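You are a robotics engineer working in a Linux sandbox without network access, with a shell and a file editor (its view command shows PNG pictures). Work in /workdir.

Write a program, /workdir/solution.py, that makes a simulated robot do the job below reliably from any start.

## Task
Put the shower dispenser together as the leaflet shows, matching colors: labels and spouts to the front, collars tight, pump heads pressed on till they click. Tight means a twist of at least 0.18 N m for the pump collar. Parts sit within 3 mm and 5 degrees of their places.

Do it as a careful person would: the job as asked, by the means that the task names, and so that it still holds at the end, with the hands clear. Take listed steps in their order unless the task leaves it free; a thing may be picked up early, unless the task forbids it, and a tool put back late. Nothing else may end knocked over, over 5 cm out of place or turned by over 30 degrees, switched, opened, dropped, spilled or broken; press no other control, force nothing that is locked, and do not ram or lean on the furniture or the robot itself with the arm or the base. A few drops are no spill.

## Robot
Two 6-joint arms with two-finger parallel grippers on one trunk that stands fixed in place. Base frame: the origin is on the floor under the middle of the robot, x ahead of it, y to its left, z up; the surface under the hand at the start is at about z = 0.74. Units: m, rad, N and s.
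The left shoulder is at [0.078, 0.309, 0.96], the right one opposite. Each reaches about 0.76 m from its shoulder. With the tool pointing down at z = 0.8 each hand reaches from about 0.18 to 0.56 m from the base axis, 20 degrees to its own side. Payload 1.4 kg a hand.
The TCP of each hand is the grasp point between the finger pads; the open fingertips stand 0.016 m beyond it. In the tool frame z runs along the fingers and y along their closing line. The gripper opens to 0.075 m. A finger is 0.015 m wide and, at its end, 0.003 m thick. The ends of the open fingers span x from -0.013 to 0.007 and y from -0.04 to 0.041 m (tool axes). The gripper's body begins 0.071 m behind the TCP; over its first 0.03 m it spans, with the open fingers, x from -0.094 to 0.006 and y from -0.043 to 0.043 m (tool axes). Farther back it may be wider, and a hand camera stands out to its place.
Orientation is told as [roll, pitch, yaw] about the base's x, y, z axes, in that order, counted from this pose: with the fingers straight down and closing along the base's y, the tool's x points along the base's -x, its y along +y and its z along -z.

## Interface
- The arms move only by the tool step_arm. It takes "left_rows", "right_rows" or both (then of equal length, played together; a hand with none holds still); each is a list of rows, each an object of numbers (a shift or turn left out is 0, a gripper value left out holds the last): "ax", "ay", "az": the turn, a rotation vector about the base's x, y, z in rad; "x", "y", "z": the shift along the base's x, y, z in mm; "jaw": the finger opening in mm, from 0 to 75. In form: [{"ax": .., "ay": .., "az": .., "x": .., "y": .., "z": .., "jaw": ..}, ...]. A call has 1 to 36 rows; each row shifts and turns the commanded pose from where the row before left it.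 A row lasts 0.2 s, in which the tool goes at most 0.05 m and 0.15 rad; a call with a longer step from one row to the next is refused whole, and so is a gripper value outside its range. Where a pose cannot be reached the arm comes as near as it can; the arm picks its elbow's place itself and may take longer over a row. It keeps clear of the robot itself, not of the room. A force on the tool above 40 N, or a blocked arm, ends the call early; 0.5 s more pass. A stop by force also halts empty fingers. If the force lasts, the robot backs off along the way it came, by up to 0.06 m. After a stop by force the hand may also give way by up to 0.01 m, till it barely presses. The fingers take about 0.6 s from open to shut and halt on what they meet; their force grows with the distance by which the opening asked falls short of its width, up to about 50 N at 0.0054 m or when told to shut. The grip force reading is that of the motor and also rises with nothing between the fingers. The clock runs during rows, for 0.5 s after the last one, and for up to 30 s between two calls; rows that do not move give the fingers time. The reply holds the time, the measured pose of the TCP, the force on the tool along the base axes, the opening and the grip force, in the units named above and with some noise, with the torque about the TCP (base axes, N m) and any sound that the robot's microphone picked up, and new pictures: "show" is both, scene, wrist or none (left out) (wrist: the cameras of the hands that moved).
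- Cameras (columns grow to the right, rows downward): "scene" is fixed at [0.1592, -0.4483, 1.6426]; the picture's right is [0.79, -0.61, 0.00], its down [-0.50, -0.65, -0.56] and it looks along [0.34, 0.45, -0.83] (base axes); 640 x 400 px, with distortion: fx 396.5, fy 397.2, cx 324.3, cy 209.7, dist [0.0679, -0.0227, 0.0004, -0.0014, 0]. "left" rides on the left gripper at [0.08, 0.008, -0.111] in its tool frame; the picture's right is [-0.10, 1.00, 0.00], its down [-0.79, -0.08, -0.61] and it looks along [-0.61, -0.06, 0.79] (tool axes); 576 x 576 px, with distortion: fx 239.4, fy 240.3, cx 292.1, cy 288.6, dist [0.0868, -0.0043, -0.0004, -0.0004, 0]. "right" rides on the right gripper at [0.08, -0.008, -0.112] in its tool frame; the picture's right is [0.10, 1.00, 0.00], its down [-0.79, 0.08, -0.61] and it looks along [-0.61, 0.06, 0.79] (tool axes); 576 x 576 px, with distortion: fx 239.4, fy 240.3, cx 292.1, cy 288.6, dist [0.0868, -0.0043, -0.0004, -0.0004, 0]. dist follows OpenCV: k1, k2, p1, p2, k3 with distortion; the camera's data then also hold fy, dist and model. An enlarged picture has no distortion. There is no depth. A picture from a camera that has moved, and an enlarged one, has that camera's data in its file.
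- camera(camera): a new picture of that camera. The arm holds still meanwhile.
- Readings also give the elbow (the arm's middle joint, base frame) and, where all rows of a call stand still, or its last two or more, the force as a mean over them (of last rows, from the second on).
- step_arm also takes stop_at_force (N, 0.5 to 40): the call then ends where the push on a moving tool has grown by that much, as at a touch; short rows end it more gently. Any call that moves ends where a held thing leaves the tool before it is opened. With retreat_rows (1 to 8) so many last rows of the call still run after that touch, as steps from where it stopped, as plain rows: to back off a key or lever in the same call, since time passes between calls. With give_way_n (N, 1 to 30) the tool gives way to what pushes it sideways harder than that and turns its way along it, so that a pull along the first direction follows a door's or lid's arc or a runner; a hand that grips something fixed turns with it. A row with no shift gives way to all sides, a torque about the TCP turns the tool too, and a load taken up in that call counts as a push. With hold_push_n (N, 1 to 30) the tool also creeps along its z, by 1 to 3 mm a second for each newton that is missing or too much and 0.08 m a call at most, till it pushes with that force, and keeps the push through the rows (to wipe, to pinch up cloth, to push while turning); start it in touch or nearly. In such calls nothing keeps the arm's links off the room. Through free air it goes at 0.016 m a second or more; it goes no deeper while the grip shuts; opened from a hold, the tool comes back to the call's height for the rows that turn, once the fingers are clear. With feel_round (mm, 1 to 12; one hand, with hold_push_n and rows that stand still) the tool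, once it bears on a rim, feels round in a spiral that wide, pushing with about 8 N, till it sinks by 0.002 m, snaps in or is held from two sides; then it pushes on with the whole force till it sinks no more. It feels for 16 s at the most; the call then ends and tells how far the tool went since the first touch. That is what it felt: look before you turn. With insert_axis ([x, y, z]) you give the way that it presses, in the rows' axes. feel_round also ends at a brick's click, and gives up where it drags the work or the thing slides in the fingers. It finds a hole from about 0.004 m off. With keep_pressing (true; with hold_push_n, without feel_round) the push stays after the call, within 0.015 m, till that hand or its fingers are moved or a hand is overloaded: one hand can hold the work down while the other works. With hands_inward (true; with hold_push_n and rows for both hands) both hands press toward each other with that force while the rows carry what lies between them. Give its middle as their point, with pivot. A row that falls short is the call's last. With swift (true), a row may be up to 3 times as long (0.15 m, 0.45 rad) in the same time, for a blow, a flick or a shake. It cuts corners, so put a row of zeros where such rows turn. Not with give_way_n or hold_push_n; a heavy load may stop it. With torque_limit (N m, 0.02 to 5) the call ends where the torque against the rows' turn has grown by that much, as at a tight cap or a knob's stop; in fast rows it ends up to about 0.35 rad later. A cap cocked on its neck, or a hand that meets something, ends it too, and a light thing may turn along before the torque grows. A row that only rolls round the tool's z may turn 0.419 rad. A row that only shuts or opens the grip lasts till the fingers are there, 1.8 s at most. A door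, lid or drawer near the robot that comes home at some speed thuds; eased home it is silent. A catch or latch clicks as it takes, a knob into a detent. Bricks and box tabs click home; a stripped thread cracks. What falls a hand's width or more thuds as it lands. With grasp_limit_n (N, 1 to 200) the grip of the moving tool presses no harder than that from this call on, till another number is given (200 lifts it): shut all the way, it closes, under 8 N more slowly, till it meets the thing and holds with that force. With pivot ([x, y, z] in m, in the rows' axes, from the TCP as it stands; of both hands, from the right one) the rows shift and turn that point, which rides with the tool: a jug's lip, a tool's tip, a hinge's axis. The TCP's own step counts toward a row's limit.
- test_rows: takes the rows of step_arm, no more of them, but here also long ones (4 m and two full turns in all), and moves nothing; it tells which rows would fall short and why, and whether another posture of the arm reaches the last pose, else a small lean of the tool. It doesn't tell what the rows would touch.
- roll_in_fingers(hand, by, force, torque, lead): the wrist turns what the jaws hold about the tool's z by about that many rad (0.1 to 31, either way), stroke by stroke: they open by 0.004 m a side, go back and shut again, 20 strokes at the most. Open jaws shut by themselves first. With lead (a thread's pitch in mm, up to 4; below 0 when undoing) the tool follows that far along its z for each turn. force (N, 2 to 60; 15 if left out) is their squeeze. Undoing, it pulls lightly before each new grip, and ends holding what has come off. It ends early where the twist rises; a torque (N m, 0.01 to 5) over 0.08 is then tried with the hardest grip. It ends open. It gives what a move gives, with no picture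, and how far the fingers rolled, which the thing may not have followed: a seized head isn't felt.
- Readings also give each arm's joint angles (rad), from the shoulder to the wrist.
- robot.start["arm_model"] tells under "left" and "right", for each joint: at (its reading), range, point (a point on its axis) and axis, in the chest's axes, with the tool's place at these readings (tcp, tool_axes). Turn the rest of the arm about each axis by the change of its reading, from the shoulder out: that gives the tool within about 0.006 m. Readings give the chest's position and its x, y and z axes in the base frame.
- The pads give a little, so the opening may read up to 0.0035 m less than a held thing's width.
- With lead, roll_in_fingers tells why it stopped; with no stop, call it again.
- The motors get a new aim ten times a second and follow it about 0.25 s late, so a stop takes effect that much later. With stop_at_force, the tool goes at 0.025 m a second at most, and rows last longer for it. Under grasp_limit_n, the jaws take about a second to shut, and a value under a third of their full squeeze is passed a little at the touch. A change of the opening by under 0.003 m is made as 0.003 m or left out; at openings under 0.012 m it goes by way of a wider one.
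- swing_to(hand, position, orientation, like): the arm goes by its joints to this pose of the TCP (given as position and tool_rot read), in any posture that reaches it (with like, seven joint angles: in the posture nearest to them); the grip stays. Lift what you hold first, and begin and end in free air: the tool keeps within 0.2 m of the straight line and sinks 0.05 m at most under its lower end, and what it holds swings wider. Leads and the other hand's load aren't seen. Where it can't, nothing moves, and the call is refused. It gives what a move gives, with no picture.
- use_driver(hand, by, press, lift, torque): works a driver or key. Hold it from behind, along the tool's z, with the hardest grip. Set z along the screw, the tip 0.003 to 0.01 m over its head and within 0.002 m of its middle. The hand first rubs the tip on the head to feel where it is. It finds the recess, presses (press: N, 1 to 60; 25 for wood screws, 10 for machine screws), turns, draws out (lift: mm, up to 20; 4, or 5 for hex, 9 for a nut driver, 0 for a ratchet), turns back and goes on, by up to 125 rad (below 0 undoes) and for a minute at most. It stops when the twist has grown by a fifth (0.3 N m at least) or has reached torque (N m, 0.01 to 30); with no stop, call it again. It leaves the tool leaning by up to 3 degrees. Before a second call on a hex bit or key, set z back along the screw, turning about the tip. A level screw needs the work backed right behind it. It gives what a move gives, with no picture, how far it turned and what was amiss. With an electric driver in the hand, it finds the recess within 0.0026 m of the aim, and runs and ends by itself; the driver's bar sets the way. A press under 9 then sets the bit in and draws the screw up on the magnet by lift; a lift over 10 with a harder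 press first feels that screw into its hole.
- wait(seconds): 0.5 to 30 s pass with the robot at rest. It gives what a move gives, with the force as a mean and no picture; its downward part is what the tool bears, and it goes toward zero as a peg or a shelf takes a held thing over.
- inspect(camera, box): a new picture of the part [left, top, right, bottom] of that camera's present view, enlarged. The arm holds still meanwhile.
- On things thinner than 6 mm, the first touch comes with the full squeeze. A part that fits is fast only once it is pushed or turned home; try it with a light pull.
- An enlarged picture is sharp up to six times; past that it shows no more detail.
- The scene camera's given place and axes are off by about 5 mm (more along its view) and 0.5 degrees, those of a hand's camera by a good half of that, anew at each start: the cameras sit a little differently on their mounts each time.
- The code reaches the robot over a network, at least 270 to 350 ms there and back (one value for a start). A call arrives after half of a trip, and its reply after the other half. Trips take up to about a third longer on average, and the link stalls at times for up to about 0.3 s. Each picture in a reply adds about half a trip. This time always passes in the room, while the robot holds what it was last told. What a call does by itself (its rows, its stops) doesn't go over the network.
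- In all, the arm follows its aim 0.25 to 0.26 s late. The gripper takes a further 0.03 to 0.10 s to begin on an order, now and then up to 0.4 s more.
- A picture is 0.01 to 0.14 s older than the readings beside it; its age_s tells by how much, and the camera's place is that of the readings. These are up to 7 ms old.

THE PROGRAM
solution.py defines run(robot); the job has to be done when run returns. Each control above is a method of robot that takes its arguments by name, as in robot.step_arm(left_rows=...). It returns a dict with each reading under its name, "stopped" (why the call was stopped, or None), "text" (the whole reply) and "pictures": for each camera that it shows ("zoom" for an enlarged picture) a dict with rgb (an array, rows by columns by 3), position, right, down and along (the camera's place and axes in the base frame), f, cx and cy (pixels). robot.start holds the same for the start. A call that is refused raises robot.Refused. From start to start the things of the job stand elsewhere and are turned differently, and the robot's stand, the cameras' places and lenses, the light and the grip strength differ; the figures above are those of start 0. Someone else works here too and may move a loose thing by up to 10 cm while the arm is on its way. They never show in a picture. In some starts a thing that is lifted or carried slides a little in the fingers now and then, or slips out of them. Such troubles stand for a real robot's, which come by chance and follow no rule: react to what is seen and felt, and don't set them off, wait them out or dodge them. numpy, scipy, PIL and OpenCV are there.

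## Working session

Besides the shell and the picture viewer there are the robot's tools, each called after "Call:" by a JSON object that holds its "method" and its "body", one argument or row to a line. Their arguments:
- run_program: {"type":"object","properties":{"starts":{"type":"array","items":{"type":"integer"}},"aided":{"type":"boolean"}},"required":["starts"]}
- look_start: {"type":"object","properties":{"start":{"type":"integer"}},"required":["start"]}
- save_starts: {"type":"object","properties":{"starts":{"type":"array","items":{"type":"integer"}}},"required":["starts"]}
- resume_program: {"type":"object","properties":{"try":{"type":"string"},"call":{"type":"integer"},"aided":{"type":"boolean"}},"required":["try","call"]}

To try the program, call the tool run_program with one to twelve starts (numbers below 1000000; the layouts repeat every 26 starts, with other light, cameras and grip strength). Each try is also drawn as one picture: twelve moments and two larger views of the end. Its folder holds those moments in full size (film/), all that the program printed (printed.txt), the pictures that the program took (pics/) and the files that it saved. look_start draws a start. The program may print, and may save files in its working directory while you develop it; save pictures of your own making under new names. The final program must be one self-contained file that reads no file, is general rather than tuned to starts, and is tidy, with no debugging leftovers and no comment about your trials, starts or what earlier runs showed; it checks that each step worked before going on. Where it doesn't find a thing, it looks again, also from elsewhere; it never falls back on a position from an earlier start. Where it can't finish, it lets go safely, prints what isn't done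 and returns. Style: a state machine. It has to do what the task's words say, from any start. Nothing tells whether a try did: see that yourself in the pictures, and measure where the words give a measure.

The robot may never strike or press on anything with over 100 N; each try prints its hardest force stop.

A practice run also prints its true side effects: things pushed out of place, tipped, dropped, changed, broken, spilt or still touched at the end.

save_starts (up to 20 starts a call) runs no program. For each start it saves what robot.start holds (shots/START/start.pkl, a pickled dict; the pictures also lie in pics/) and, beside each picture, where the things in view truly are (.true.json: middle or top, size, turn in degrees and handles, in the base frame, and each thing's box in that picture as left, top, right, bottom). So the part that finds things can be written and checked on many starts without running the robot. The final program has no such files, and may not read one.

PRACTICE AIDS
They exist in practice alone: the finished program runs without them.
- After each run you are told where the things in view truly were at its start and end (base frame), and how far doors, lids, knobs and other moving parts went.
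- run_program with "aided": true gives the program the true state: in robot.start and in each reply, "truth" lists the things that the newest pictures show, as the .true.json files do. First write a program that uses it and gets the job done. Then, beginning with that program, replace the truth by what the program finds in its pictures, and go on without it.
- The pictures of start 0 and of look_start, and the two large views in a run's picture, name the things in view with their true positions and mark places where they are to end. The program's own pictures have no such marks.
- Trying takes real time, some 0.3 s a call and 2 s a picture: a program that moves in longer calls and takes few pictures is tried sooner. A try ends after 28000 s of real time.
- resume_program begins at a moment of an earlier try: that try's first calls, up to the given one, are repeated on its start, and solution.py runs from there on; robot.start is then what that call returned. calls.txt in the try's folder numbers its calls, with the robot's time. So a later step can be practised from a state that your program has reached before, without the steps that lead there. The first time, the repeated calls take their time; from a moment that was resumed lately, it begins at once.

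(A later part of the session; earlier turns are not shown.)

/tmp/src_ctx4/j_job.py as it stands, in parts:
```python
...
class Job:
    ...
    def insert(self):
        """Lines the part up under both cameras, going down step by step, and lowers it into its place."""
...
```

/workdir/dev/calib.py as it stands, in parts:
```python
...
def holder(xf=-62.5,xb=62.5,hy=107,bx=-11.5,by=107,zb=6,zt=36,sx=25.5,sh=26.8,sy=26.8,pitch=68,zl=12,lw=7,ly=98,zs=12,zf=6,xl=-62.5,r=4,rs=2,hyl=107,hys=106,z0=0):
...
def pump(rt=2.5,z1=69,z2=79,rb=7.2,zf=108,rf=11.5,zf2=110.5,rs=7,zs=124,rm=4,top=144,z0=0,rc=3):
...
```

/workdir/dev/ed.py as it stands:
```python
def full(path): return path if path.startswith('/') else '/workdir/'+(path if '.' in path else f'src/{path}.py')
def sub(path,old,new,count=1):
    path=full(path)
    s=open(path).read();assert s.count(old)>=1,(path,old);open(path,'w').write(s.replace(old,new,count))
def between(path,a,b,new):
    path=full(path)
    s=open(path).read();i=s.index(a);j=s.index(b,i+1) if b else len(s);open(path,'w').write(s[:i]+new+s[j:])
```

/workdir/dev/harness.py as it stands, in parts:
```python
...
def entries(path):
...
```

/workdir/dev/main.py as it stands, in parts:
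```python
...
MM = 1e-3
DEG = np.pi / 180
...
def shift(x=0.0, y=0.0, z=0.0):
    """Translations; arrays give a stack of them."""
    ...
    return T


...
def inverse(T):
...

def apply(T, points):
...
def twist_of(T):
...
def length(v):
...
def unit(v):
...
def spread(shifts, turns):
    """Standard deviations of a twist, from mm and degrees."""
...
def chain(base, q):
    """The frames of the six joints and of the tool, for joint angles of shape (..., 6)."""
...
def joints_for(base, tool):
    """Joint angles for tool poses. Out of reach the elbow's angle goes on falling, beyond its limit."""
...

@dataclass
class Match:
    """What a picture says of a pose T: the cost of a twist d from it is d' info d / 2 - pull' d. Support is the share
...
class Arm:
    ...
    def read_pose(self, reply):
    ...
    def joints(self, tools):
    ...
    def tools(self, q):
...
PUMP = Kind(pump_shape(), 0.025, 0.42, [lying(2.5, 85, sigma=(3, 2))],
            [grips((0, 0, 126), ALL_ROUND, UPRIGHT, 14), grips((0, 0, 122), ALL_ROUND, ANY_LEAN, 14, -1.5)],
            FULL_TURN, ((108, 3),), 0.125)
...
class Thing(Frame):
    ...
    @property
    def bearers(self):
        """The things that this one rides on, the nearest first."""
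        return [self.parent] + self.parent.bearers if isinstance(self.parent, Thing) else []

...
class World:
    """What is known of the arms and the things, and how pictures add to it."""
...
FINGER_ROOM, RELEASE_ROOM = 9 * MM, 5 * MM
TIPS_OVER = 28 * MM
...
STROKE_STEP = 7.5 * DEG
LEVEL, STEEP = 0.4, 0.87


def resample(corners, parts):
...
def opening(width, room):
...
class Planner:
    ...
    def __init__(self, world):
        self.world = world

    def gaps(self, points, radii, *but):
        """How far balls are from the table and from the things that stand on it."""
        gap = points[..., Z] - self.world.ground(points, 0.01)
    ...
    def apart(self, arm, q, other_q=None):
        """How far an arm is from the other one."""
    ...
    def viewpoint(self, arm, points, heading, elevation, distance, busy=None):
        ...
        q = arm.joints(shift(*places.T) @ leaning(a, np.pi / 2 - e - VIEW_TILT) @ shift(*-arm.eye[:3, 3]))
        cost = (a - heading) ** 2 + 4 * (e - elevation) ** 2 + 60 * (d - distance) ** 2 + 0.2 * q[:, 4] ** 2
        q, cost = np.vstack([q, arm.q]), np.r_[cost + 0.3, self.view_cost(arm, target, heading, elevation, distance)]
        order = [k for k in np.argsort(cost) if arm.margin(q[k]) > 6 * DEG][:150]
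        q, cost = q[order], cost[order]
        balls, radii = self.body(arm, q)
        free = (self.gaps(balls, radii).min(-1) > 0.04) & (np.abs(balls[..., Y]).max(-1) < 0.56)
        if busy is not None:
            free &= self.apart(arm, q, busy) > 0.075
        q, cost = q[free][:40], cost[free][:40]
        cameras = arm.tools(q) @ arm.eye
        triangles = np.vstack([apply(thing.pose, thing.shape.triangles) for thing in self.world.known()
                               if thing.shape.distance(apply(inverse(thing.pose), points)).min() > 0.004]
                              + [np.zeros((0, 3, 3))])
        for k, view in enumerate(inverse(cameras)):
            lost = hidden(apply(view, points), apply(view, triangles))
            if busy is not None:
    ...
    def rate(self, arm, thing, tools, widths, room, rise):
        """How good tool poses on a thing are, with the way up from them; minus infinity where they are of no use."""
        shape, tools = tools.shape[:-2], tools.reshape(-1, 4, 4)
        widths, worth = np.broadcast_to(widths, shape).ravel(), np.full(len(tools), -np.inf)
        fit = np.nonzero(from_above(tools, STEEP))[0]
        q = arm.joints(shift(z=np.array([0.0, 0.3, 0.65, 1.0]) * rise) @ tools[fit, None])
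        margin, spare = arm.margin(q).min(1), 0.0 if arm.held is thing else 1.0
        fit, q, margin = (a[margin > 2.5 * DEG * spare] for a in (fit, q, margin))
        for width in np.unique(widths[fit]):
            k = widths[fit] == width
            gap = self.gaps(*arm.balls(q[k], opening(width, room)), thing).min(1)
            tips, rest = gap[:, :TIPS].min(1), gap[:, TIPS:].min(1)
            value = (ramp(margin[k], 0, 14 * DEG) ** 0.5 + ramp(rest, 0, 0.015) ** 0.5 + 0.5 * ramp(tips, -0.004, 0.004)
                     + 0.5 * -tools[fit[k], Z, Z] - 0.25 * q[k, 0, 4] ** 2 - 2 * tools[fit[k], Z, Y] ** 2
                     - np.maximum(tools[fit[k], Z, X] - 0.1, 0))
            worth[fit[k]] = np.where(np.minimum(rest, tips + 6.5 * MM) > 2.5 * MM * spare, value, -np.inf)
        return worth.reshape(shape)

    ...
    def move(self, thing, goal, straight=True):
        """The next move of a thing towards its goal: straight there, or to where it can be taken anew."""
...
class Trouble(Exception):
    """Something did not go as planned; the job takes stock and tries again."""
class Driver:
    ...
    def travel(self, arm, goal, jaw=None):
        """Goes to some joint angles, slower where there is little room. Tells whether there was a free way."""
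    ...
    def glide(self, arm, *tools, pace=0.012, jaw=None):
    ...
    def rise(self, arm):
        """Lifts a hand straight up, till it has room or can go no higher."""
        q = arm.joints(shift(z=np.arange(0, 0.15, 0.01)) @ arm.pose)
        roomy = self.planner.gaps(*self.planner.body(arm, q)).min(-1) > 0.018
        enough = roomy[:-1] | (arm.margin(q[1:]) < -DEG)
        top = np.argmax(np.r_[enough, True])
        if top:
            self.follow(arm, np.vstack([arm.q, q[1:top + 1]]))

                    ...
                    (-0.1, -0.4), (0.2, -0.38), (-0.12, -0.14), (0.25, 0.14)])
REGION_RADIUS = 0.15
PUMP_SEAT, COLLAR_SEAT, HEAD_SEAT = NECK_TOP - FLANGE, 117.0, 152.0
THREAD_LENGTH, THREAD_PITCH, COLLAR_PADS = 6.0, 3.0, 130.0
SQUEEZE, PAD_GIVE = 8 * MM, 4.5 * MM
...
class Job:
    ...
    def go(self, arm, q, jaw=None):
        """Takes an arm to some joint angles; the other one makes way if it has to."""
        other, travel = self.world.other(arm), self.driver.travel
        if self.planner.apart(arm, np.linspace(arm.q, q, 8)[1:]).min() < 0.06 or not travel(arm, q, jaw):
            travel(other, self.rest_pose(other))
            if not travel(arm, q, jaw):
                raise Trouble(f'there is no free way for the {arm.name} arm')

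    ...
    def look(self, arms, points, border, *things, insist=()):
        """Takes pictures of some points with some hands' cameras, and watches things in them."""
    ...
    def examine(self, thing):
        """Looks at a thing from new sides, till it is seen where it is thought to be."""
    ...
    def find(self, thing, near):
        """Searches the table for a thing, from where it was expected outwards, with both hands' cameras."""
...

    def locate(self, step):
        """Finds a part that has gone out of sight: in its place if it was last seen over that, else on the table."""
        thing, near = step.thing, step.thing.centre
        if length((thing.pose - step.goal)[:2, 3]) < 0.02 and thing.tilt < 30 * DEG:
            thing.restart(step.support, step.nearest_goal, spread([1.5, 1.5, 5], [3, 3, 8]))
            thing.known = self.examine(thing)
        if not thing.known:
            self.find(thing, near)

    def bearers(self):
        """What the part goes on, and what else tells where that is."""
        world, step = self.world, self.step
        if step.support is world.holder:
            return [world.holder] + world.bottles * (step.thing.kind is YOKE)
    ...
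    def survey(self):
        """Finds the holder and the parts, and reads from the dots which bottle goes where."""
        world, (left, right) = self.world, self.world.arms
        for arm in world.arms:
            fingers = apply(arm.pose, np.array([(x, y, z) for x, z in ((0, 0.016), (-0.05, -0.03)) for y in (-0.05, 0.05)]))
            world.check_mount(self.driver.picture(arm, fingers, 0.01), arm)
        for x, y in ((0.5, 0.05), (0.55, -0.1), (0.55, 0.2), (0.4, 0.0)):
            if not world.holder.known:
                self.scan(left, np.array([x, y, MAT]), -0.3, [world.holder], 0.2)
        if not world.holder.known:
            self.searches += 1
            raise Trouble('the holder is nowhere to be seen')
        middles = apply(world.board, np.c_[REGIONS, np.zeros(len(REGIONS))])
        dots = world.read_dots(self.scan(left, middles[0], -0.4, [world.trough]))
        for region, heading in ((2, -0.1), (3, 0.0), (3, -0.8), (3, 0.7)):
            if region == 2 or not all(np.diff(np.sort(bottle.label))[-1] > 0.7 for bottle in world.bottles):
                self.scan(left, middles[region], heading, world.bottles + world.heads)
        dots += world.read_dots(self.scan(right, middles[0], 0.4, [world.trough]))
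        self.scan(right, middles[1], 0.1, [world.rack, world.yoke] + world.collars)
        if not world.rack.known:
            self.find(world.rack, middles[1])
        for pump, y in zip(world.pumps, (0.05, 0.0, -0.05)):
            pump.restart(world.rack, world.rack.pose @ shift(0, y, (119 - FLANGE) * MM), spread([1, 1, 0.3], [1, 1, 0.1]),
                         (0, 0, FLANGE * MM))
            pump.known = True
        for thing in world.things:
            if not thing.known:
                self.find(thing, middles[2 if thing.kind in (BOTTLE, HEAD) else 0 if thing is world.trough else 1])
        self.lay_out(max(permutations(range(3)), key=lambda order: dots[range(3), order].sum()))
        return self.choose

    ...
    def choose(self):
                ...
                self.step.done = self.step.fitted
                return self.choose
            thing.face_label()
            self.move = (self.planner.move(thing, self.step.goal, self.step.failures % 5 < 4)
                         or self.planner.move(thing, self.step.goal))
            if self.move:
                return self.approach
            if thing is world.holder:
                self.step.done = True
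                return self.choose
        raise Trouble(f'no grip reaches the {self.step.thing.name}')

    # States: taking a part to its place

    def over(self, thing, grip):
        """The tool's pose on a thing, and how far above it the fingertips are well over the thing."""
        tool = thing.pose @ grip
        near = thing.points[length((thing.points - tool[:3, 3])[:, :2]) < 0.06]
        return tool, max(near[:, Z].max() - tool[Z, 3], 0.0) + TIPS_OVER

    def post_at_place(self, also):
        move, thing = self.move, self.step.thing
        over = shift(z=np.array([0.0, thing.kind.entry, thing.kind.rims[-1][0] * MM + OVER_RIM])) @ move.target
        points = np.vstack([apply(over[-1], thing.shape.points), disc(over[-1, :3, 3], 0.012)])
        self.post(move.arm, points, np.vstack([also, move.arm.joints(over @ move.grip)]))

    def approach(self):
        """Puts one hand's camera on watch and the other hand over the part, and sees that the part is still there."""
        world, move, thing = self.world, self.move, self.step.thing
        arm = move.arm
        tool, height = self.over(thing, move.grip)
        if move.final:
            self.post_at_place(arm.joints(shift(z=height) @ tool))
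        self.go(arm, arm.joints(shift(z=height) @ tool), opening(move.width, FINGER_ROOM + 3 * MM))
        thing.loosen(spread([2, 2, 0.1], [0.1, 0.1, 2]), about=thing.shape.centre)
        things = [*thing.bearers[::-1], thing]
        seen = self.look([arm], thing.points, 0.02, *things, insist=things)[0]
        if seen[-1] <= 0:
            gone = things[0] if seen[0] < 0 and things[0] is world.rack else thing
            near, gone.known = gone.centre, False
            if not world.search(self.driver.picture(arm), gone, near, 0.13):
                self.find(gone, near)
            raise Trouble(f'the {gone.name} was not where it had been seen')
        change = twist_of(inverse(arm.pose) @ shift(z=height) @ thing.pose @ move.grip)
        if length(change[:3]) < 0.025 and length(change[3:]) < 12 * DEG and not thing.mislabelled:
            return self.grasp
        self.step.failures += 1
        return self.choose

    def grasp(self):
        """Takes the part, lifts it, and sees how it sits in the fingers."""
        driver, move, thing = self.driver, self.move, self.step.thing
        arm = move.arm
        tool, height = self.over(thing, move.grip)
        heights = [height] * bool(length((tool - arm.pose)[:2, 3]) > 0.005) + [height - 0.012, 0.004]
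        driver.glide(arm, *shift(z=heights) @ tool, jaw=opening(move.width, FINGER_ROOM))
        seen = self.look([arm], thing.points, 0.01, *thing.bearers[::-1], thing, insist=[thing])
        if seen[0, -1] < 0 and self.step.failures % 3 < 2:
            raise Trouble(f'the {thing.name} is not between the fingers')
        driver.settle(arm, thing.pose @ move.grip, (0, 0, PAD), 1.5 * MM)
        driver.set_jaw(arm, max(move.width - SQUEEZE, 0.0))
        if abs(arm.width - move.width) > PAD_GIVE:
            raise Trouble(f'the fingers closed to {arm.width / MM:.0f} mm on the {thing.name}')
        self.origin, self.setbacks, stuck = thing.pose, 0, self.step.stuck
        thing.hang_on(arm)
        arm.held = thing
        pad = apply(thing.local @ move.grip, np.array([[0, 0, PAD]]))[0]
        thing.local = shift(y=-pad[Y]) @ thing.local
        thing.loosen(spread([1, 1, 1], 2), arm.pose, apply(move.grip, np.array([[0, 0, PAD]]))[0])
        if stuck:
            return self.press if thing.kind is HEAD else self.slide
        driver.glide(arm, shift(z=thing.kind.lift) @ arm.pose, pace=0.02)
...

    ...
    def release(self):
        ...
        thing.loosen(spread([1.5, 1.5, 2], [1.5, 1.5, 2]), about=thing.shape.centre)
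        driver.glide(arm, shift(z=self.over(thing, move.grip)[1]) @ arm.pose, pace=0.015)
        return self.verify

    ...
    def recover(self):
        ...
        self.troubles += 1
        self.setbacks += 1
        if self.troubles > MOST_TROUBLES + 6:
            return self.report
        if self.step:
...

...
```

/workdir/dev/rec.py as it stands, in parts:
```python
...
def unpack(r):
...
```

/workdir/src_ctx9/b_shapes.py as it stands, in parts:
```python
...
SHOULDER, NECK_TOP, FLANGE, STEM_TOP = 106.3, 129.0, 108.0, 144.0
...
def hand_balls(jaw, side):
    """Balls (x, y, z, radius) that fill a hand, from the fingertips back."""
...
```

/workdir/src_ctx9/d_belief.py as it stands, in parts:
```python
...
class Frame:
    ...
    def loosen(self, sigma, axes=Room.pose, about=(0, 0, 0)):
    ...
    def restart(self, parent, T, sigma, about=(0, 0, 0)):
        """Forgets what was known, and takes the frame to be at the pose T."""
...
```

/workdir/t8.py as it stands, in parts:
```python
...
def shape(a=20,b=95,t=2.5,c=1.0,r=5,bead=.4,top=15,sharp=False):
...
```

View /workdir/v/a.png

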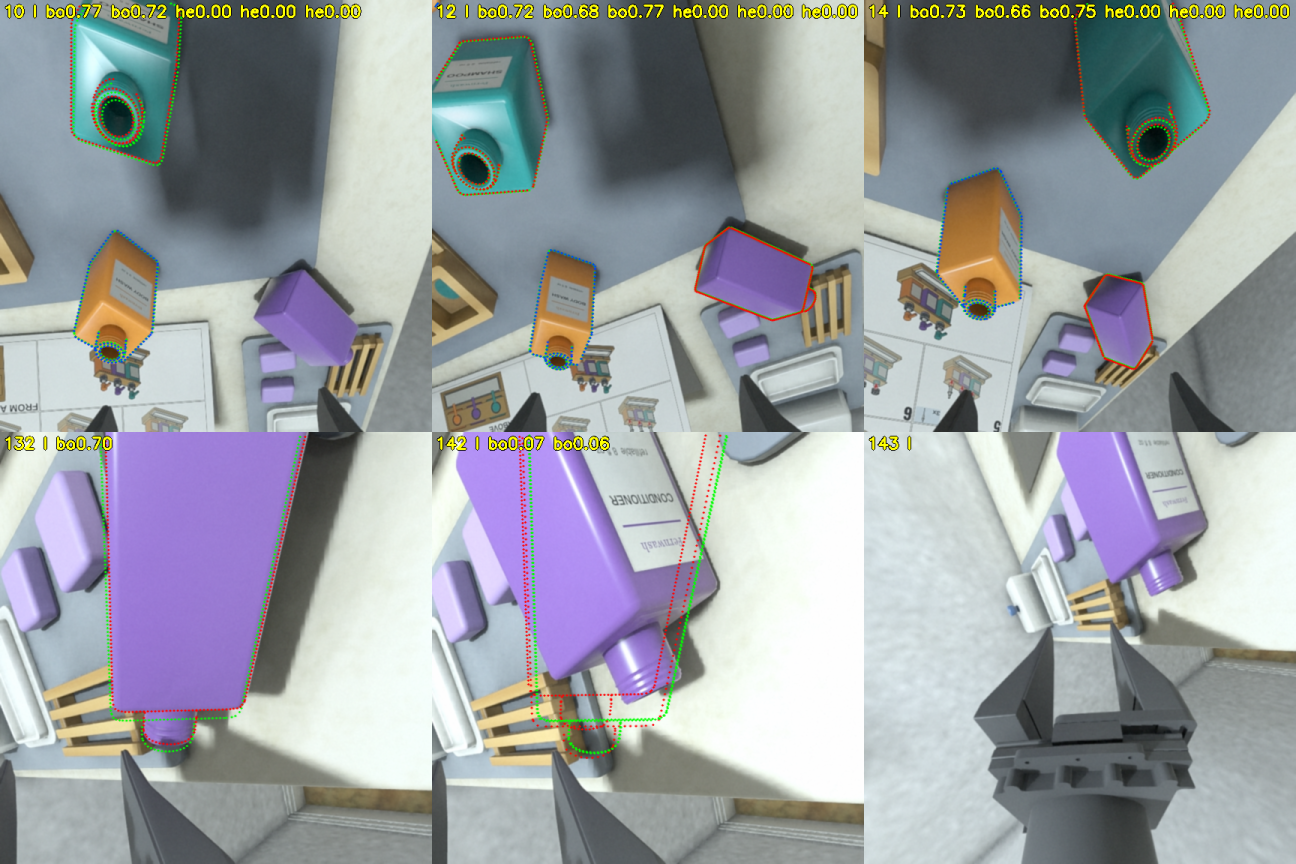

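```bash
cd /workdir && awk '$1>=284 && $1<=296' runs/022_start17/log.txt | cut -c1-150; cat > t9.py <<'EOF'
import sys;sys.path.insert(0,'/workdir/dev')
from resrch import *
for n,name,kw,r,_ in entries('runs/022_start17/rec.pkl'):
    if 280<n<292: print(n,name,[t['centre'] for t in r.get('truth',[]) if 'collar' in t['name']])
for run,ns in(('022_start20',(194,195,196,197,198)),('022_start42',(309,310,311))):
    for n,name,kw,r,_ in entries(f'runs/{run}/rec.pkl'):
        if n in ns:
            print(run,n,name,len(kw.get('left_rows',[])),len(kw.get('right_rows',[])),r.get('left_position'),r.get('left_tool_rot'),r.get('left_joint angles'),[l for l in r['text'].split('\n') if not l.startswith(('left_','right_','chest','time_s'))])
EOF
python3 t9.py; grep -E "==|TROUBLE|DONE" runs/022_start20/log.txt | awk '$1>=176 && $1<=230'| cut -c1-130;  grep -E "==|TROUBLE|DONE" runs/022_start42/log.txt | awk '$1>=300 && $1<=320'| cut -c1-130; cat src/e_arm.py
```

```text
284 454 == verify collar 1 right lean 23 head 43  cpu 52
286 454    see 285 teal bottle 0.84/47 d=0.4 0.0deg
286 454    see 285 yoke 0.74/307 d=0.8 0.2deg
286 454    see 285 pump 1 0.75/126 d=1.1 0.2deg
286 454    see 285 collar 1 0.72/238 d=3.1 0.4deg
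286 454    see 286 teal bottle 0.71/83 d=2.4 0.0deg
286 454    see 286 yoke 0.72/324 d=1.4 0.2deg
286 454    see 286 pump 1 0.61/66 d=0.1 0.2deg
286 454    see 286 collar 1 0.52/317 d=1.0 1.0deg
286 454 DONE collar 1 [ 0.2 -0.2  0.6] [-0.1  0.   0. ] ([0.468, -0.002, 0.887], -48.0, 0)
286 454 == choose collar 1 right lean 23 head 43  cpu 53
286 454 == approach collar 2 right lean 23 head 43  cpu 53
288 454    see 288 collar 2 0.05/297 d=3.7 0.5deg
288 454    doubt
288 454    see 288 collar 2 0.06/308 d=5.4 1.2deg
289 454    search collar 2 True [ 0.31 -0.33  0.76]
289 454 TROUBLE the collar 2 was not where it had been seen
289 454 == recover collar 2 right lean 18 head -78  cpu 54
290 466 == choose collar 2 right lean 18 head -78  cpu 54
290 466 == approach collar 3 right lean 18 head -78  cpu 55
293 466    see 293 collar 3 0.65/308 d=3.1 0.2deg
293 466 == grasp collar 3 right lean 12 head -81  cpu 55
295 466    see 295 collar 3 0.66/389 d=1.1 0.1deg
295 466   settle 0 calls [-0.38 -0.51  2.24]
281 step_arm [[0.469, -0.002, 0.889], [0.403, -0.325, 0.757], [0.403, -0.39, 0.757]]
282 step_arm [[0.468, -0.002, 0.887], [0.403, -0.325, 0.757], [0.403, -0.39, 0.757]]
283 step_arm [[0.468, -0.002, 0.887], [0.403, -0.325, 0.757], [0.403, -0.39, 0.757]]
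284 step_arm [[0.468, -0.002, 0.887], [0.403, -0.325, 0.757], [0.403, -0.39, 0.757]]
285 inspect [[0.468, -0.002, 0.887], [0.403, -0.325, 0.757], [0.403, -0.39, 0.757]]
286 inspect [[0.468, -0.002, 0.887], [0.403, -0.325, 0.757], [0.403, -0.39, 0.757]]
287 step_arm [[0.468, -0.002, 0.887], [0.357, -0.329, 0.757], [0.403, -0.39, 0.757]]
288 inspect [[0.468, -0.002, 0.887], [0.306, -0.333, 0.757], [0.403, -0.39, 0.757]]
289 camera [[0.468, -0.002, 0.887], [0.306, -0.333, 0.757], [0.403, -0.39, 0.757]]
290 step_arm [[0.468, -0.002, 0.887], [0.306, -0.333, 0.757], [0.403, -0.39, 0.757]]
291 step_arm [[0.468, -0.002, 0.887], [0.306, -0.333, 0.757], [0.403, -0.39, 0.757]]
022_start20 194 inspect 0 0 None None None ['2.97 times; it has an f, cx and cy of its own']
022_start20 195 step_arm 13 0 [0.3924, -0.169, 0.8301] [-0.084, -0.803, -1.513] [0.838, 0.915, 0.0, 1.237, 0.358, 1.031, -0.531] ['left hand out of reach, approached as far as the arm can: row 2 (row 2: the arm would meet the other arm; short by 0.006 m and 0.0 rad)', "left joints allow a turn about the tool's z of: [1.396, -2.618]"]
022_start20 196 swing_to 0 0 [0.3925, -0.1681, 0.8284] [-0.087, -0.799, -1.51] [0.838, 0.916, 0.0, 1.239, 0.358, 1.031, -0.531] []
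022_start20 197 step_arm 13 0 [0.3828, -0.1581, 0.8317] [-0.117, -0.768, -1.491] [0.84, 0.881, 0.0, 1.274, 0.398, 1.035, -0.532] ['left hand out of reach, approached as far as the arm can: row 2 (row 2: the arm would meet the other arm; short by 0.012 m and 0.017 rad)', "left joints allow a turn about the tool's z of: [1.396, 0.0]"]
022_start20 198 swing_to 0 0 [0.3832, -0.1575, 0.8305] [-0.119, -0.766, -1.488] [0.838, 0.885, 0.0, 1.272, 0.398, 1.033, -0.532] []
022_start42 309 step_arm 0 5 [0.5172, 0.1355, 0.9224] [0.007, -0.461, -0.349] [0.347, 0.592, 0.0, 1.307, 0.782, 1.578, -0.002] ["right joints allow a turn about the tool's z of: [3.142, -1.047]"]
022_start42 310 step_arm 22 0 [0.3685, -0.083, 0.9578] [0.002, -0.545, -0.954] [0.887, 0.527, 0.0, 1.293, 0.777, 1.538, -0.059] ['left hand out of reach, approached as far as the arm can: row 14 (row 14: the arm would meet the other arm; short by 0.024 m and 0.017 rad)', "left joints allow a turn about the tool's z of: [0.0, -2.094]"]
022_start42 311 swing_to 0 0 [0.3693, -0.0822, 0.958] [0.002, -0.546, -0.951] [0.885, 0.525, 0.0, 1.295, 0.777, 1.538, -0.058] []
176 271 == lower orange bottle right lean 27 head 21  cpu 32
177 273 == release orange bottle right lean 29 head 21  cpu 32
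179 276 == verify orange bottle right lean 28 head 21  cpu 32
181 276 DONE orange bottle [-0.8  0.5 -0.6] [-0.   0.   0.1] ([0.537, -0.037, 0.82], -89.0, 0)
181 276 == choose orange bottle right lean 28 head 21  cpu 32
181 276 == approach yoke left lean 61 head -40  cpu 32
184 276 == grasp yoke left lean 48 head -91  cpu 33
194 294 == carry yoke left lean 48 head -91  cpu 33
195 299 TROUBLE the left arm was stopped: left hand out of reach, approached as far as the arm can
195 299 == recover yoke left lean 46 head -91  cpu 33
196 300 == choose yoke left lean 46 head -91  cpu 33
196 300 == carry yoke left lean 46 head -91  cpu 33
197 302 TROUBLE the left arm was stopped: left hand out of reach, approached as far as the arm can
197 302 == recover yoke left lean 45 head -91  cpu 33
198 302 == choose yoke left lean 45 head -91  cpu 33
198 302 == carry yoke left lean 45 head -91  cpu 33
199 306 == align yoke left lean 49 head -91  cpu 34
208 315 == enter yoke left lean 49 head -91  cpu 36
209 318 == lower yoke left lean 49 head -91  cpu 36
210 320 == release yoke left lean 49 head -91  cpu 37
212 322 == verify yoke left lean 49 head -90  cpu 37
216 322 DONE yoke [ 0.9  0.5 -0.1] [ 0.1 -0.  -0.2] ([0.539, 0.031, 0.864], -90.0, 0)
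216 322 == choose yoke left lean 28 head -30  cpu 38
216 322 == approach pump 1 right lean 45 head 70  cpu 38
219 322 == grasp pump 1 right lean 54 head 8  cpu 38
225 338 == carry pump 1 right lean 53 head 10  cpu 39
226 346 == align pump 1 right lean 53 head 30  cpu 39
302 480 == enter collar 2 left lean 30 head -19  cpu 50
304 485 == lower collar 2 left lean 29 head -18  cpu 50
304 485 == release collar 2 left lean 29 head -18  cpu 50
306 488 == verify collar 2 left lean 29 head -18  cpu 50
308 488 DONE collar 2 [ 0.2  0.1 -0.5] [ 0.1 -0.1  0. ] ([0.516, 0.13, 0.887], 19.0, 0)
308 488 == choose collar 2 left lean 28 head -18  cpu 51
308 488 == approach collar 3 left lean 28 head -18  cpu 51
310 496 TROUBLE the left arm was stopped: left hand out of reach, approached as far as the arm can
310 496 == recover collar 3 left lean 33 head -52  cpu 51
311 497 == choose collar 3 left lean 33 head -52  cpu 51
311 497 == approach collar 3 right lean 45 head 70  cpu 51
315 497 == grasp collar 3 right lean 42 head 18  cpu 52
# ------------------------------------------------------------------------------------------------------ the arms

STIFFNESS = np.array([80.0, 80.0, 80.0, 10.0, 10.0, 10.0])
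PLAY = np.array([0.17, 0.0, 0.0, 0.17, 0.2, 0.22]) * DEG
SAG = np.array([0.0, 0.007, 0.0, 0.0, 0.0, 0.0])
HAND_WEIGHT, HAND_CENTRE = np.array([0.0, 0.0, -8.0]), np.array([-0.035, 0.0, -0.11])
OPEN = 75 * MM


class Arm:
    """One arm. Its angles q are those of the links; the commands lead them by what friction takes."""

    def __init__(self, belief, name, start):
        self.name, self.side = name, SIDES[name]
        self.mount = shift(0.06, 0.3 * self.side, 0.96)
        self.base = Frame(belief, Room, self.mount, spread(8, 0.6))
        self.offset = JointErrors(belief, np.array([0.5, 0.5, 0.5, 2.8, 2.2, 2.8]) * DEG)
        self.posture = JointErrors(belief, np.array([0.12, 0.25, 0.25, 0.4, 0.3, 0.25]) * DEG)
        self.wander = JointErrors(belief, np.array([0.08, 0.12, 0.1, 0.15, 0.15, 0.15]) * DEG)
        self.lead = np.array([[-0.47, -0.85, -0.85, -0.7, -0.65, -0.6], [0.47, 0.8, 0.5, 0.9, 0.75, 0.7]]) * DEG
        self.command = self.link = joints_for(self.mount, self.read_pose(start))
        self.jaw = self.width = start[name + '_gripper_width']
        self.held, self.adrift, self.resting = None, False, None
        self.lens = Lens(start['pictures'][name])
        self.eye = inverse(self.read_pose(start)) @ Picture(start['pictures'][name], None).read
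        self.camera = Frame(belief, self, self.eye, spread(3.2, 0.25))
        self.solved = (None, None)

    def read_pose(self, reply):
        R = Rotation.from_euler('xyz', reply[self.name + '_tool_rot']).as_matrix()
        return pose(R, reply[self.name + '_position']) @ DOWN

    @property
    def errors(self):
        return self.offset.value + self.posture.value + self.wander.value + SAG * self.link

    @property
    def q(self):
        return self.link + self.errors

    @property
    def frames(self):
        key = self.q.tobytes() + self.base.local.tobytes()
        if key != self.solved[0]:
            self.solved = key, chain(self.base.pose, self.q)
        return self.solved[1]

    @property
    def pose(self):
        return self.frames[-1]

    def jacobian(self):
        J = self.base.jacobian()
        J[:, self.offset.slot] = J[:, self.posture.slot] = J[:, self.wander.slot] = joint_twists(self.frames)
        return J

    def joints(self, tools):
        return joints_for(self.base.pose, tools)

    def tools(self, q):
        return chain(self.base.pose, q)[..., -1, :, :]

    def margin(self, q):
        """How far the joints are from their nearest limit, both as they are and as they are read. The elbow's way to
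        the full stretch counts by the reach that it gains."""
        middle, slack = q - self.offset.value / 2, np.abs(self.offset.value) / 2
        below, above = middle - slack - LOWEST, HIGHEST - middle - slack
        bend = below[..., 2] + LEAST_BEND
        below[..., 2] = 0.75 * (bend * np.abs(bend) - LEAST_BEND ** 2)
        return np.minimum(below, above).min(-1)

    def balls(self, q, jaw):
        """Balls that fill the hand and the forearm, for joint angles of shape (..., 6)."""
        frames = chain(self.base.pose, q)
        hand = hand_balls(jaw, self.side)
        elbow, wrist = frames[..., 2, None, :3, 3], frames[..., 3, None, :3, 3]
        forearm = wrist + (elbow - wrist) * np.array([[0.0], [0.25], [0.5], [0.75]])
        return np.concatenate([apply(frames[..., -1, :, :], hand[:, :3]), forearm], -2), np.r_[hand[:, 3], [0.05] * 4]

    def take_reading(self, tool, moved=False):
        """Works out where the links are from where the motors are, with the play between them."""
        read = joints_for(self.mount, tool)
        frames = chain(self.mount, read)
        weight = np.r_[HAND_WEIGHT, np.cross(apply(frames[-1], HAND_CENTRE[None])[0], HAND_WEIGHT)]
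        load = weight @ joint_twists(frames) / STIFFNESS - (self.command - read)
        link = np.where(np.abs(load) > 0.1 * DEG, read + PLAY * np.sign(load),
                        np.clip(self.link, read - PLAY, read + PLAY))
        gone = np.abs(link - self.link)
        self.wander.fade(np.exp(-gone.max() / 0.5 - np.minimum(gone / DEG, 0.15) - (0.02 if moved else 0.003)))
        self.posture.fade(np.full(6, np.exp(-(gone.max() / 0.8) ** 2)))
        self.link = link

    def take_view(self, camera):
        """Takes the camera's pose that came with a picture: as a reading, or else to mend the drift between the two."""
        if self.resting is None:
            self.take_reading(camera @ inverse(self.eye))
        else:
            self.eye = inverse(self.resting) @ camera

    def commands(self, path):
        """The commands that take the links along a path of angles. Friction is taken up before the start; a joint
        that is to go on keeps the lead at which it sticks now, and one that is to stay gets half of that."""
        steps, lead = np.diff(path, axis=0), self.command - self.link
        ahead = np.abs(path[-1] - path[:-1]) + np.abs(steps)
        fresh = np.where(steps > 0, self.lead[1], self.lead[0]) * (0.8 + 0.2 * ramp(np.abs(steps), 0, DEG))
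        stuck = (np.abs(steps) < DEG) & (lead * fresh > fresh ** 2) & (np.abs(lead) < 1.6 * DEG)
        moving = (ahead > 0.15 * DEG) & (np.abs(steps) > 0.02 * DEG)
        leads = np.where(moving, np.where(stuck, lead, fresh), np.clip(lead / 2, *(self.lead / 2)))
        commands = path[1:] + leads
        if np.abs(leads[0] - lead).max() > 0.8 * DEG:
            commands = np.vstack([path[0] + 0.8 * leads[0], commands])
        return commands - self.errors - SAG * (commands - self.q)

    def give_under(self, q, force, point):
        """By how much the commands must lead at some joint angles for the tool to press with a force at a point."""
        return np.r_[force, np.cross(point, force)] @ joint_twists(chain(self.base.pose, q)) / STIFFNESS

    def learn_friction(self, path):
        """After a free move: notes by how much the joints that went far stay behind their commands."""
        last = path[-1] - path[max(len(path) - 4, 0)]
        steady = (np.abs(last) > 0.8 * DEG) & (last * (path[-1] - path[-2]) > 0)
        for j in np.nonzero(steady)[0]:
            row = int(last[j] > 0)
            self.lead[row, j] += 0.2 * np.clip(self.command[j] - self.link[j] - self.lead[row, j], -DEG, DEG)
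```

```bash
cd /workdir && grep -n "def hand_balls" -B3 -A26 src/b_shapes.py; cat > t9.py <<'EOF'
import sys,glob;sys.path.insert(0,'/workdir/dev')
from resrch import *
def parts(arm,q):
    fr=chain(arm.mount,q);h=hand_balls(0.05,arm.side)
    sh,el,wr,w2=fr[1,:3,3],fr[2,:3,3],fr[3,:3,3],fr[4,:3,3]
    t=np.linspace(0,1,9)[:,None]
    return {'hand':(apply(fr[-1],h[:,:3]),h[:,3]),'fore':(el+(wr-el)*t,np.full(9,.05)),'upper':(sh+(el-sh)*t,np.full(9,.05)),'wrist':(wr+(w2-wr)*t,np.full(9,.04))}
def gap(a,b):
    out={}
    for ka,(pa,ra) in a.items():
        for kb,(pb,rb) in b.items():
            d=length(pa[:,None]-pb)-ra[:,None]-rb;i,j=np.unravel_index(d.argmin(),d.shape);out[ka+'%d-'%i+kb+'%d'%j]=d.min()
    return sorted(out.items(),key=lambda x:x[1])[:3]
rows=[]
for d in sorted(glob.glob('runs/02[012]*'))+sorted(glob.glob('runs/019*')):
    w=None;best=[]
    for n,name,kw,r,_ in entries(d+'/rec.pkl'):
        if n>800: break
        if n==0: w=World(rec.unpack(r));continue
        if 'left_position' not in r: continue
        P=[parts(a,joints_for(a.mount,a.read_pose(r))) for a in w.arms];g=gap(*P)
        if 'other arm' in r['text']: print(d,n,'STOP',[(k,round(v,3)) for k,v in g])
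        else: best.append((round(g[0][1],3),g[0][0],n))
    print('   ',d,sorted(best)[:3])
EOF
python3 t9.py
```

```text
152-TIPS, FINGERS = 16, 2 * len(FINGER_BALLS)
153-
154-
155:def hand_balls(jaw, side):
156-    """Balls (x, y, z, radius) that fill a hand, from the fingertips back."""
157-    finger = FINGER_BALLS + [0, jaw / 2, 0, 0]
158-    return np.vstack([np.stack([finger, finger * [1, -1, 1, 1]], 1).reshape(-1, 4), BODY_BALLS * [1, side, 1, 1]])
159-
160-
    runs/020_start52 [(np.float64(0.042), 'hand35-fore8', 663), (np.float64(0.043), 'hand35-fore8', 660), (np.float64(0.043), 'hand35-fore8', 661)]
runs/020_start58 308 STOP [('hand47-hand2', np.float64(0.045)), ('wrist8-hand2', np.float64(0.05)), ('fore8-hand20', np.float64(0.074))]
    runs/020_start58 [(np.float64(0.045), 'hand47-hand2', 309), (np.float64(0.045), 'hand50-hand3', 370), (np.float64(0.051), 'hand50-hand2', 412)]
    runs/020_start60 [(np.float64(0.077), 'fore8-hand34', 123), (np.float64(0.077), 'hand3-hand44', 20), (np.float64(0.078), 'fore8-hand34', 122)]
runs/020_start63 178 STOP [('hand47-hand34', np.float64(0.061)), ('wrist8-hand34', np.float64(0.066)), ('fore8-hand34', np.float64(0.075))]
runs/020_start63 202 STOP [('fore8-hand34', np.float64(0.042)), ('wrist2-hand34', np.float64(0.051)), ('hand47-hand34', np.float64(0.062))]
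    runs/020_start63 [(np.float64(0.041), 'hand35-hand2', 39), (np.float64(0.042), 'fore8-hand34', 203), (np.float64(0.042), 'hand42-hand3', 42)]
    runs/021_start13 [(np.float64(0.067), 'hand3-hand35', 126), (np.float64(0.069), 'hand3-hand35', 133), (np.float64(0.07), 'hand3-hand34', 20)]
    runs/021_start14 [(np.float64(0.057), 'hand35-hand34', 135), (np.float64(0.069), 'hand35-hand14', 132), (np.float64(0.072), 'hand29-hand2', 80)]
    runs/021_start15 [(np.float64(0.057), 'hand3-hand35', 188), (np.float64(0.057), 'hand3-hand35', 196), (np.float64(0.063), 'hand3-hand34', 153)]
    runs/021_start16 [(np.float64(0.104), 'hand50-hand34', 15), (np.float64(0.12), 'hand29-hand34', 52), (np.float64(0.154), 'hand35-hand32', 552)]
    runs/022_start17 [(np.float64(0.03), 'hand50-hand2', 367), (np.float64(0.053), 'hand50-hand0', 373), (np.float64(0.055), 'fore8-hand34', 590)]
    runs/022_start18 [(np.float64(0.048), 'hand50-hand2', 321), (np.float64(0.049), 'hand50-hand3', 322), (np.float64(0.053), 'hand50-hand2', 365)]
    runs/022_start19 [(np.float64(0.056), 'hand50-hand0', 354), (np.float64(0.059), 'hand2-hand34', 452), (np.float64(0.064), 'hand50-hand2', 94)]
runs/022_start20 195 STOP [('fore8-hand2', np.float64(0.061)), ('wrist4-hand0', np.float64(0.065)), ('hand47-hand0', np.float64(0.067))]
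runs/022_start20 197 STOP [('fore8-hand2', np.float64(0.064)), ('wrist4-hand0', np.float64(0.068)), ('hand47-hand0', np.float64(0.068))]
    runs/022_start20 [(np.float64(0.057), 'fore8-hand0', 193), (np.float64(0.061), 'fore8-hand2', 196), (np.float64(0.062), 'hand35-hand3', 39)]
runs/022_start42 310 STOP [('hand43-hand0', np.float64(0.035)), ('wrist8-hand20', np.float64(0.07)), ('fore8-hand34', np.float64(0.075))]
    runs/022_start42 [(np.float64(0.035), 'hand43-hand0', 311), (np.float64(0.051), 'fore8-hand3', 199), (np.float64(0.053), 'fore8-hand2', 287)]
    runs/022_start86 [(np.float64(0.085), 'hand29-hand3', 110), (np.float64(0.086), 'hand29-hand2', 115), (np.float64(0.086), 'hand29-hand2', 116)]
    runs/019_start163 [(np.float64(0.036), 'hand50-hand2', 375), (np.float64(0.038), 'hand35-hand35', 70), (np.float64(0.039), 'hand50-hand2', 326)]
    runs/019_start53 [(np.float64(0.047), 'hand35-hand47', 308), (np.float64(0.052), 'hand2-hand34', 39), (np.float64(0.052), 'hand2-hand34', 46)]
    runs/019_start54 [(np.float64(0.023), 'fore7-hand1', 386), (np.float64(0.032), 'fore5-hand0', 379), (np.float64(0.038), 'fore8-hand0', 451)]
```

```bash
cd /workdir && python3 - <<'EOF'
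import sys;sys.path.insert(0,'dev')
from ed import *
J,H,I='j_job','h_planner','i_driver'
# approach in the fingers' plane
sub(H,'''@dataclass
class Move:''','''def way_up(tools):
    """The steepest direction in which open fingers slide off what is between them."""
    return unit(np.array([0.0, 0.0, 1.0]) - tools[..., :3, Y] * tools[..., Z, Y, None])


def withdrawn(tools, distances):
    return shift(*np.moveaxis(way_up(tools) * np.asarray(distances)[..., None], -1, 0)) @ tools


@dataclass
class Move:''')
sub(H,'''        q = arm.joints(shift(z=np.array([0.0, 0.3, 0.65, 1.0]) * rise) @ tools[fit, None])
''','''        q = arm.joints(np.concatenate([shift(z=np.array([0.0, 0.3, 0.65, 1.0]) * rise) @ tools[fit, None],
                                       withdrawn(tools[fit, None], [0.5 * rise, rise])], 1))
''')
sub(H,'''        self.world = world

    def gaps''','''        self.world = world
        self.berth = BERTH          # that the arms give each other

    def gaps''')
sub(H,"LEVEL, STEEP = 0.4, 0.87\n","LEVEL, STEEP = 0.4, 0.87\nBERTH = 0.06\n")
sub(H,"self.apart(arm, q, busy) > 0.075","self.apart(arm, q, busy) > self.berth + 0.015")
sub(I,'''        """Lifts a hand straight up, till it has room or can go no higher."""
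        q = arm.joints(shift(z=np.arange(0, 0.15, 0.01)) @ arm.pose)
''','''        """Lifts a hand, till it has room or can go no higher."""
        heights = np.arange(0, 0.15, 0.01)
        q = arm.joints(shift(z=heights) @ arm.pose if arm.held else withdrawn(arm.pose, heights))
''')
sub(J,'''        if self.planner.apart(arm, np.linspace(arm.q, q, 8)[1:]).min() < 0.06 or not travel(arm, q, jaw):
''','''        crowded = self.planner.apart(arm, np.linspace(arm.q, q, 8)[1:]).min() < self.planner.berth
        if crowded or not travel(arm, q, jaw):
''')
between(J,"    def over(self, thing, grip):","    def post_at_place",'''    def over(self, thing, grip):
        """The tool's pose on a thing, and how far up from there the fingertips are well clear of the thing."""
        tool = thing.pose @ grip
        around = thing.points - tool[:3, 3]
        return tool, (around[length(around[:, :2]) < 0.06] @ way_up(tool)).max(initial=0.0) + TIPS_OVER

''')
between(J,"        tool, height = self.over(thing, move.grip)\n        if move.final:","    def grasp(self):",'''        q = arm.joints(withdrawn(*self.over(thing, move.grip)))
        if move.final:
            self.post_at_place(q)
        self.go(arm, q, opening(move.width, FINGER_ROOM + 3 * MM))
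        thing.loosen(spread([2, 2, 0.1], [0.1, 0.1, 2]), about=thing.shape.centre)
        things = [*thing.bearers[::-1], thing]
        seen = self.look([arm], thing.points, 0.02, *things, insist=things)[0]
        if seen[-1] <= 0:
            gone = things[0] if seen[0] < 0 and things[0] is world.rack else thing
            gone.known = False
            raise Trouble(f'the {gone.name} is not where it was seen')
        change = twist_of(inverse(arm.pose) @ withdrawn(*self.over(thing, move.grip)))
        if length(change[:3]) < 0.025 and length(change[3:]) < 12 * DEG and not thing.mislabelled:
            return self.grasp
        self.step.failures += 1
        return self.choose

''')
sub(J,'''        heights = [height] * bool(length((tool - arm.pose)[:2, 3]) > 0.005) + [height - 0.012, 0.004]
        driver.glide(arm, *shift(z=heights) @ tool, jaw=opening(move.width, FINGER_ROOM))
''','''        way = withdrawn(tool, [height, height - 0.012, 0.004])
        on_line = length((way[0] - arm.pose)[:2, 3]) < 0.005
        driver.glide(arm, *way[int(on_line):], jaw=opening(move.width, FINGER_ROOM))
''')
sub(J,"driver.glide(arm, shift(z=self.over(thing, move.grip)[1]) @ arm.pose, pace=0.015)","driver.glide(arm, withdrawn(arm.pose, self.over(thing, move.grip)[1]), pace=0.015)")
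between(J,"    def locate(self, step):","    def bearers(self):",'''    def locate(self, step):
        """Finds a part that has gone out of sight: in its place or in the rack if it was last seen over that, else on
        the table."""
        thing, near, rack = step.thing, step.thing.centre, self.world.rack
        slots = [(rack, rack.pose @ slot) for slot in RACK_SLOTS if thing.kind is PUMP]
        for bearer, T in [(step.support, step.nearest_goal)] + slots:
            if length((thing.pose - T)[:2, 3]) < 0.02 and thing.tilt < 30 * DEG:
                thing.restart(bearer, T, spread([1.5, 1.5, 5], [3, 3, 8]))
                thing.known = self.examine(thing)
        if not thing.known:
            self.find(thing, near)

''')
sub(J,'''        for pump, y in zip(world.pumps, (0.05, 0.0, -0.05)):
            pump.restart(world.rack, world.rack.pose @ shift(0, y, (119 - FLANGE) * MM), spread([1, 1, 0.3], [1, 1, 0.1]),
                         (0, 0, FLANGE * MM))
''','''        for pump, slot in zip(world.pumps, RACK_SLOTS):
            pump.restart(world.rack, world.rack.pose @ slot, spread([1, 1, 0.3], [1, 1, 0.1]), (0, 0, FLANGE * MM))
''')
sub(J,"REGION_RADIUS = 0.15\n","REGION_RADIUS = 0.15\nRACK_SLOTS = shift(0, np.array([0.05, 0.0, -0.05]), (119 - FLANGE) * MM)\n")
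sub(J,'''        if not world.holder.known:
            world.holder.known = self.examine(world.holder)
            if not world.holder.known:
                self.find(world.holder, world.holder.centre)
            return self.choose
''','''        for stand in (world.holder, world.rack):
            stand.known = stand.known or self.examine(stand)
            if not stand.known:
                self.find(stand, stand.centre)
''')
sub(J,'''        raise Trouble(f'no grip reaches the {self.step.thing.name}')
''','''        self.step.thing.known = False
        raise Trouble(f'no grip reaches the {self.step.thing.name}')
''')
sub(J,'''        step.done = True
        return self.choose

    # States: screwing''','''        step.done, self.planner.berth = True, BERTH
        return self.choose

    # States: screwing''')
sub(J,'''        self.setbacks += 1
        if self.troubles''','''        self.setbacks += 1
        self.planner.berth = min(self.planner.berth + 0.015, BERTH + 0.045)
        if self.troubles''')
EOF
./build.sh; cat src/d_belief.py; grep -n "def pump_shape" -A8 src/b_shapes.py; timeout 500 python3 dev/mock.py 0 3 2>&1 | tail -8
```

```text
# ------------------------------------------------------------------------------------------------- the estimate

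class Belief:
    """A Kalman filter over the small errors of everything that is estimated, six numbers for each."""

    def __init__(self):
        self.cov = np.zeros((0, 0))
        self.members = []

    def add(self, member, sigma):
        self.cov = np.pad(self.cov, (0, 6))
        self.cov[-6:, -6:] = np.diag(sigma ** 2)
        self.members.append(member)
        return slice(len(self.cov) - 6, len(self.cov))

    def save(self):
        return self.cov.copy(), [dict(vars(member)) for member in self.members]

    def restore(self, saved):
        self.cov = saved[0].copy()
        for member, values in zip(self.members, saved[1]):
            vars(member).update(values)

    def relative(self, a, b):
        """The pose of frame b in frame a, and how the errors twist it."""
        return inverse(a.pose) @ b.pose, adjoint(inverse(b.pose)) @ (b.jacobian() - a.jacobian())

    def learn(self, a, b, T, info, pull=0.0):
        """Takes in a measurement of the pose of frame b in frame a."""
        x = np.zeros(len(self.cov))
        for _ in range(3):
            now, J = self.relative(a, b)
            gain = self.cov @ J.T @ np.linalg.inv(np.eye(6) + info @ J @ self.cov @ J.T)
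            step = gain @ (pull - info @ (twist_of(inverse(T) @ now) - J @ x)) - x
            x += step
            for member in self.members:
                member.correct(step[member.slot])
        self.cov -= gain @ (info @ J @ self.cov)
        self.cov = (self.cov + self.cov.T) / 2


class JointErrors:
    def __init__(self, belief, sigma):
        self.belief, self.sigma, self.value = belief, sigma, np.zeros(6)
        self.slot = belief.add(self, sigma)

    def correct(self, step):
        self.value = self.value + step

    def fade(self, kept, times=1.0):
        """Keeps only this share of what is known of each error; the rest may be so many times as large as usual."""
        cov = self.belief.cov
        self.value = self.value * kept
        cov[self.slot] *= kept[:, None]
        cov[:, self.slot] *= kept
        cov[self.slot, self.slot] += np.diag((times * self.sigma) ** 2 * (1 - kept ** 2))


class Room:
    """The frame that all others hang on."""
    pose = np.eye(4)

    @staticmethod
    def jacobian():
        return 0.0


class Frame:
    """An estimated pose that rides on a parent frame."""

    def __init__(self, belief, parent, local, sigma):
        self.belief, self.parent, self.local = belief, parent, local
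        self.slot = belief.add(self, sigma)

    @property
    def pose(self):
        return self.parent.pose @ self.local

    def jacobian(self):
        J = np.zeros((6, len(self.belief.cov)))
        J[:, self.slot] = adjoint(self.pose)
        return J + self.parent.jacobian()

    def correct(self, step):
        self.local = self.local @ motion(step)

    def cov_along(self, axes, sigma, about=(0, 0, 0)):
        """The covariance of a twist whose deviations are given along other axes, about a point of this frame."""
        A = adjoint(pose(self.pose[:3, :3].T @ axes[:3, :3], about))
        return (A * sigma ** 2) @ A.T

    def loosen(self, sigma, axes=Room.pose, about=(0, 0, 0)):
        self.belief.cov[self.slot, self.slot] += self.cov_along(axes, sigma, about)

    def restart(self, parent, T, sigma, about=(0, 0, 0)):
        """Forgets what was known, and takes the frame to be at the pose T."""
        self.parent, self.local = parent, inverse(parent.pose) @ T
        self.belief.cov[self.slot] = self.belief.cov[:, self.slot] = 0
        self.loosen(sigma, about=about)

    def hang_on(self, parent):
        """Lets the frame ride on another parent from now on, with all that is known of it."""
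        self.local, J = self.belief.relative(parent, self)
        self.parent = parent
        cov = self.belief.cov
        cov[self.slot] = J @ cov
        cov[:, self.slot] = cov @ J.T

    def rename(self, change):
        """Turns the frame within its thing, by one of the thing's symmetries."""
        A, cov = adjoint(inverse(change)), self.belief.cov
        self.local = self.local @ change
        cov[self.slot] = A @ cov[self.slot]
        cov[:, self.slot] = cov[:, self.slot] @ A.T


95:def pump_shape():
96-    return Shape([lathe((0, 0), (1.3, 0), (2.45, 2.5), (2.45, 67), steps=12),
97-                  lathe((2.45, 67), (7.05, 77), (7.05, FLANGE)),
98-                  lathe((7.05, FLANGE), (11.45, FLANGE), (11.45, 111), (7, 111)),
99-                  lathe((7, 111), (7, 123), (6, 125), (4, 125)),
100-                  lathe((4, 125), (4, 142), (3, STEM_TOP), (0, STEM_TOP), steps=20)])
101-
102-
103-def head_shape():
The dispenser is together.
0 [ 0.55 -0.02] placed 14  t=1226 cpu=80 pics=254 trR36 hoR41* boL37* boL54* boL16* boL28* boR30 boL1* boL82* boR37 boL14* boL38 yoR49 puR60 puR48 puR48 coR47 coR41 coR35 orR42 heL1* heL41 heR42 {('left', 'yoke'): (-3, 462), ('right', 'yoke'): (-5, 537), ('right', 'pump 3'): (-13, 537), ('right', 'collar 3'): (-9, 537), ('right', 'orange bottle'): (-5, 538)}  [9, 11, 9]
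The dispenser is together.
1 [ 0.5  -0.02] placed 14  t=1024 cpu=53 pics=219 trR17 hoR30* boL37* boL44 boL45* boR23 boL68 yoR41 puR48 puR41 puR41 coR41 coR35 coR28 orL47 heR42 heL0* heL30 {('right', 'collar 2'): (-1, 445), ('right', 'pump 3'): (-1, 445), ('right', 'pump 2'): (-2, 457)}  [7, 9, 7]
The dispenser is together.
2 [0.45 0.13] placed 14  t=905 cpu=35 pics=196 trL2 boL22 boL15 boL14 yoL23 puL53 puL60 puR48 coL16 coL34 coL42 orL30 heL1* heL18 heL24 {('left', 'pump 2'): (-2, 418)}  [6, 6, 7]
```

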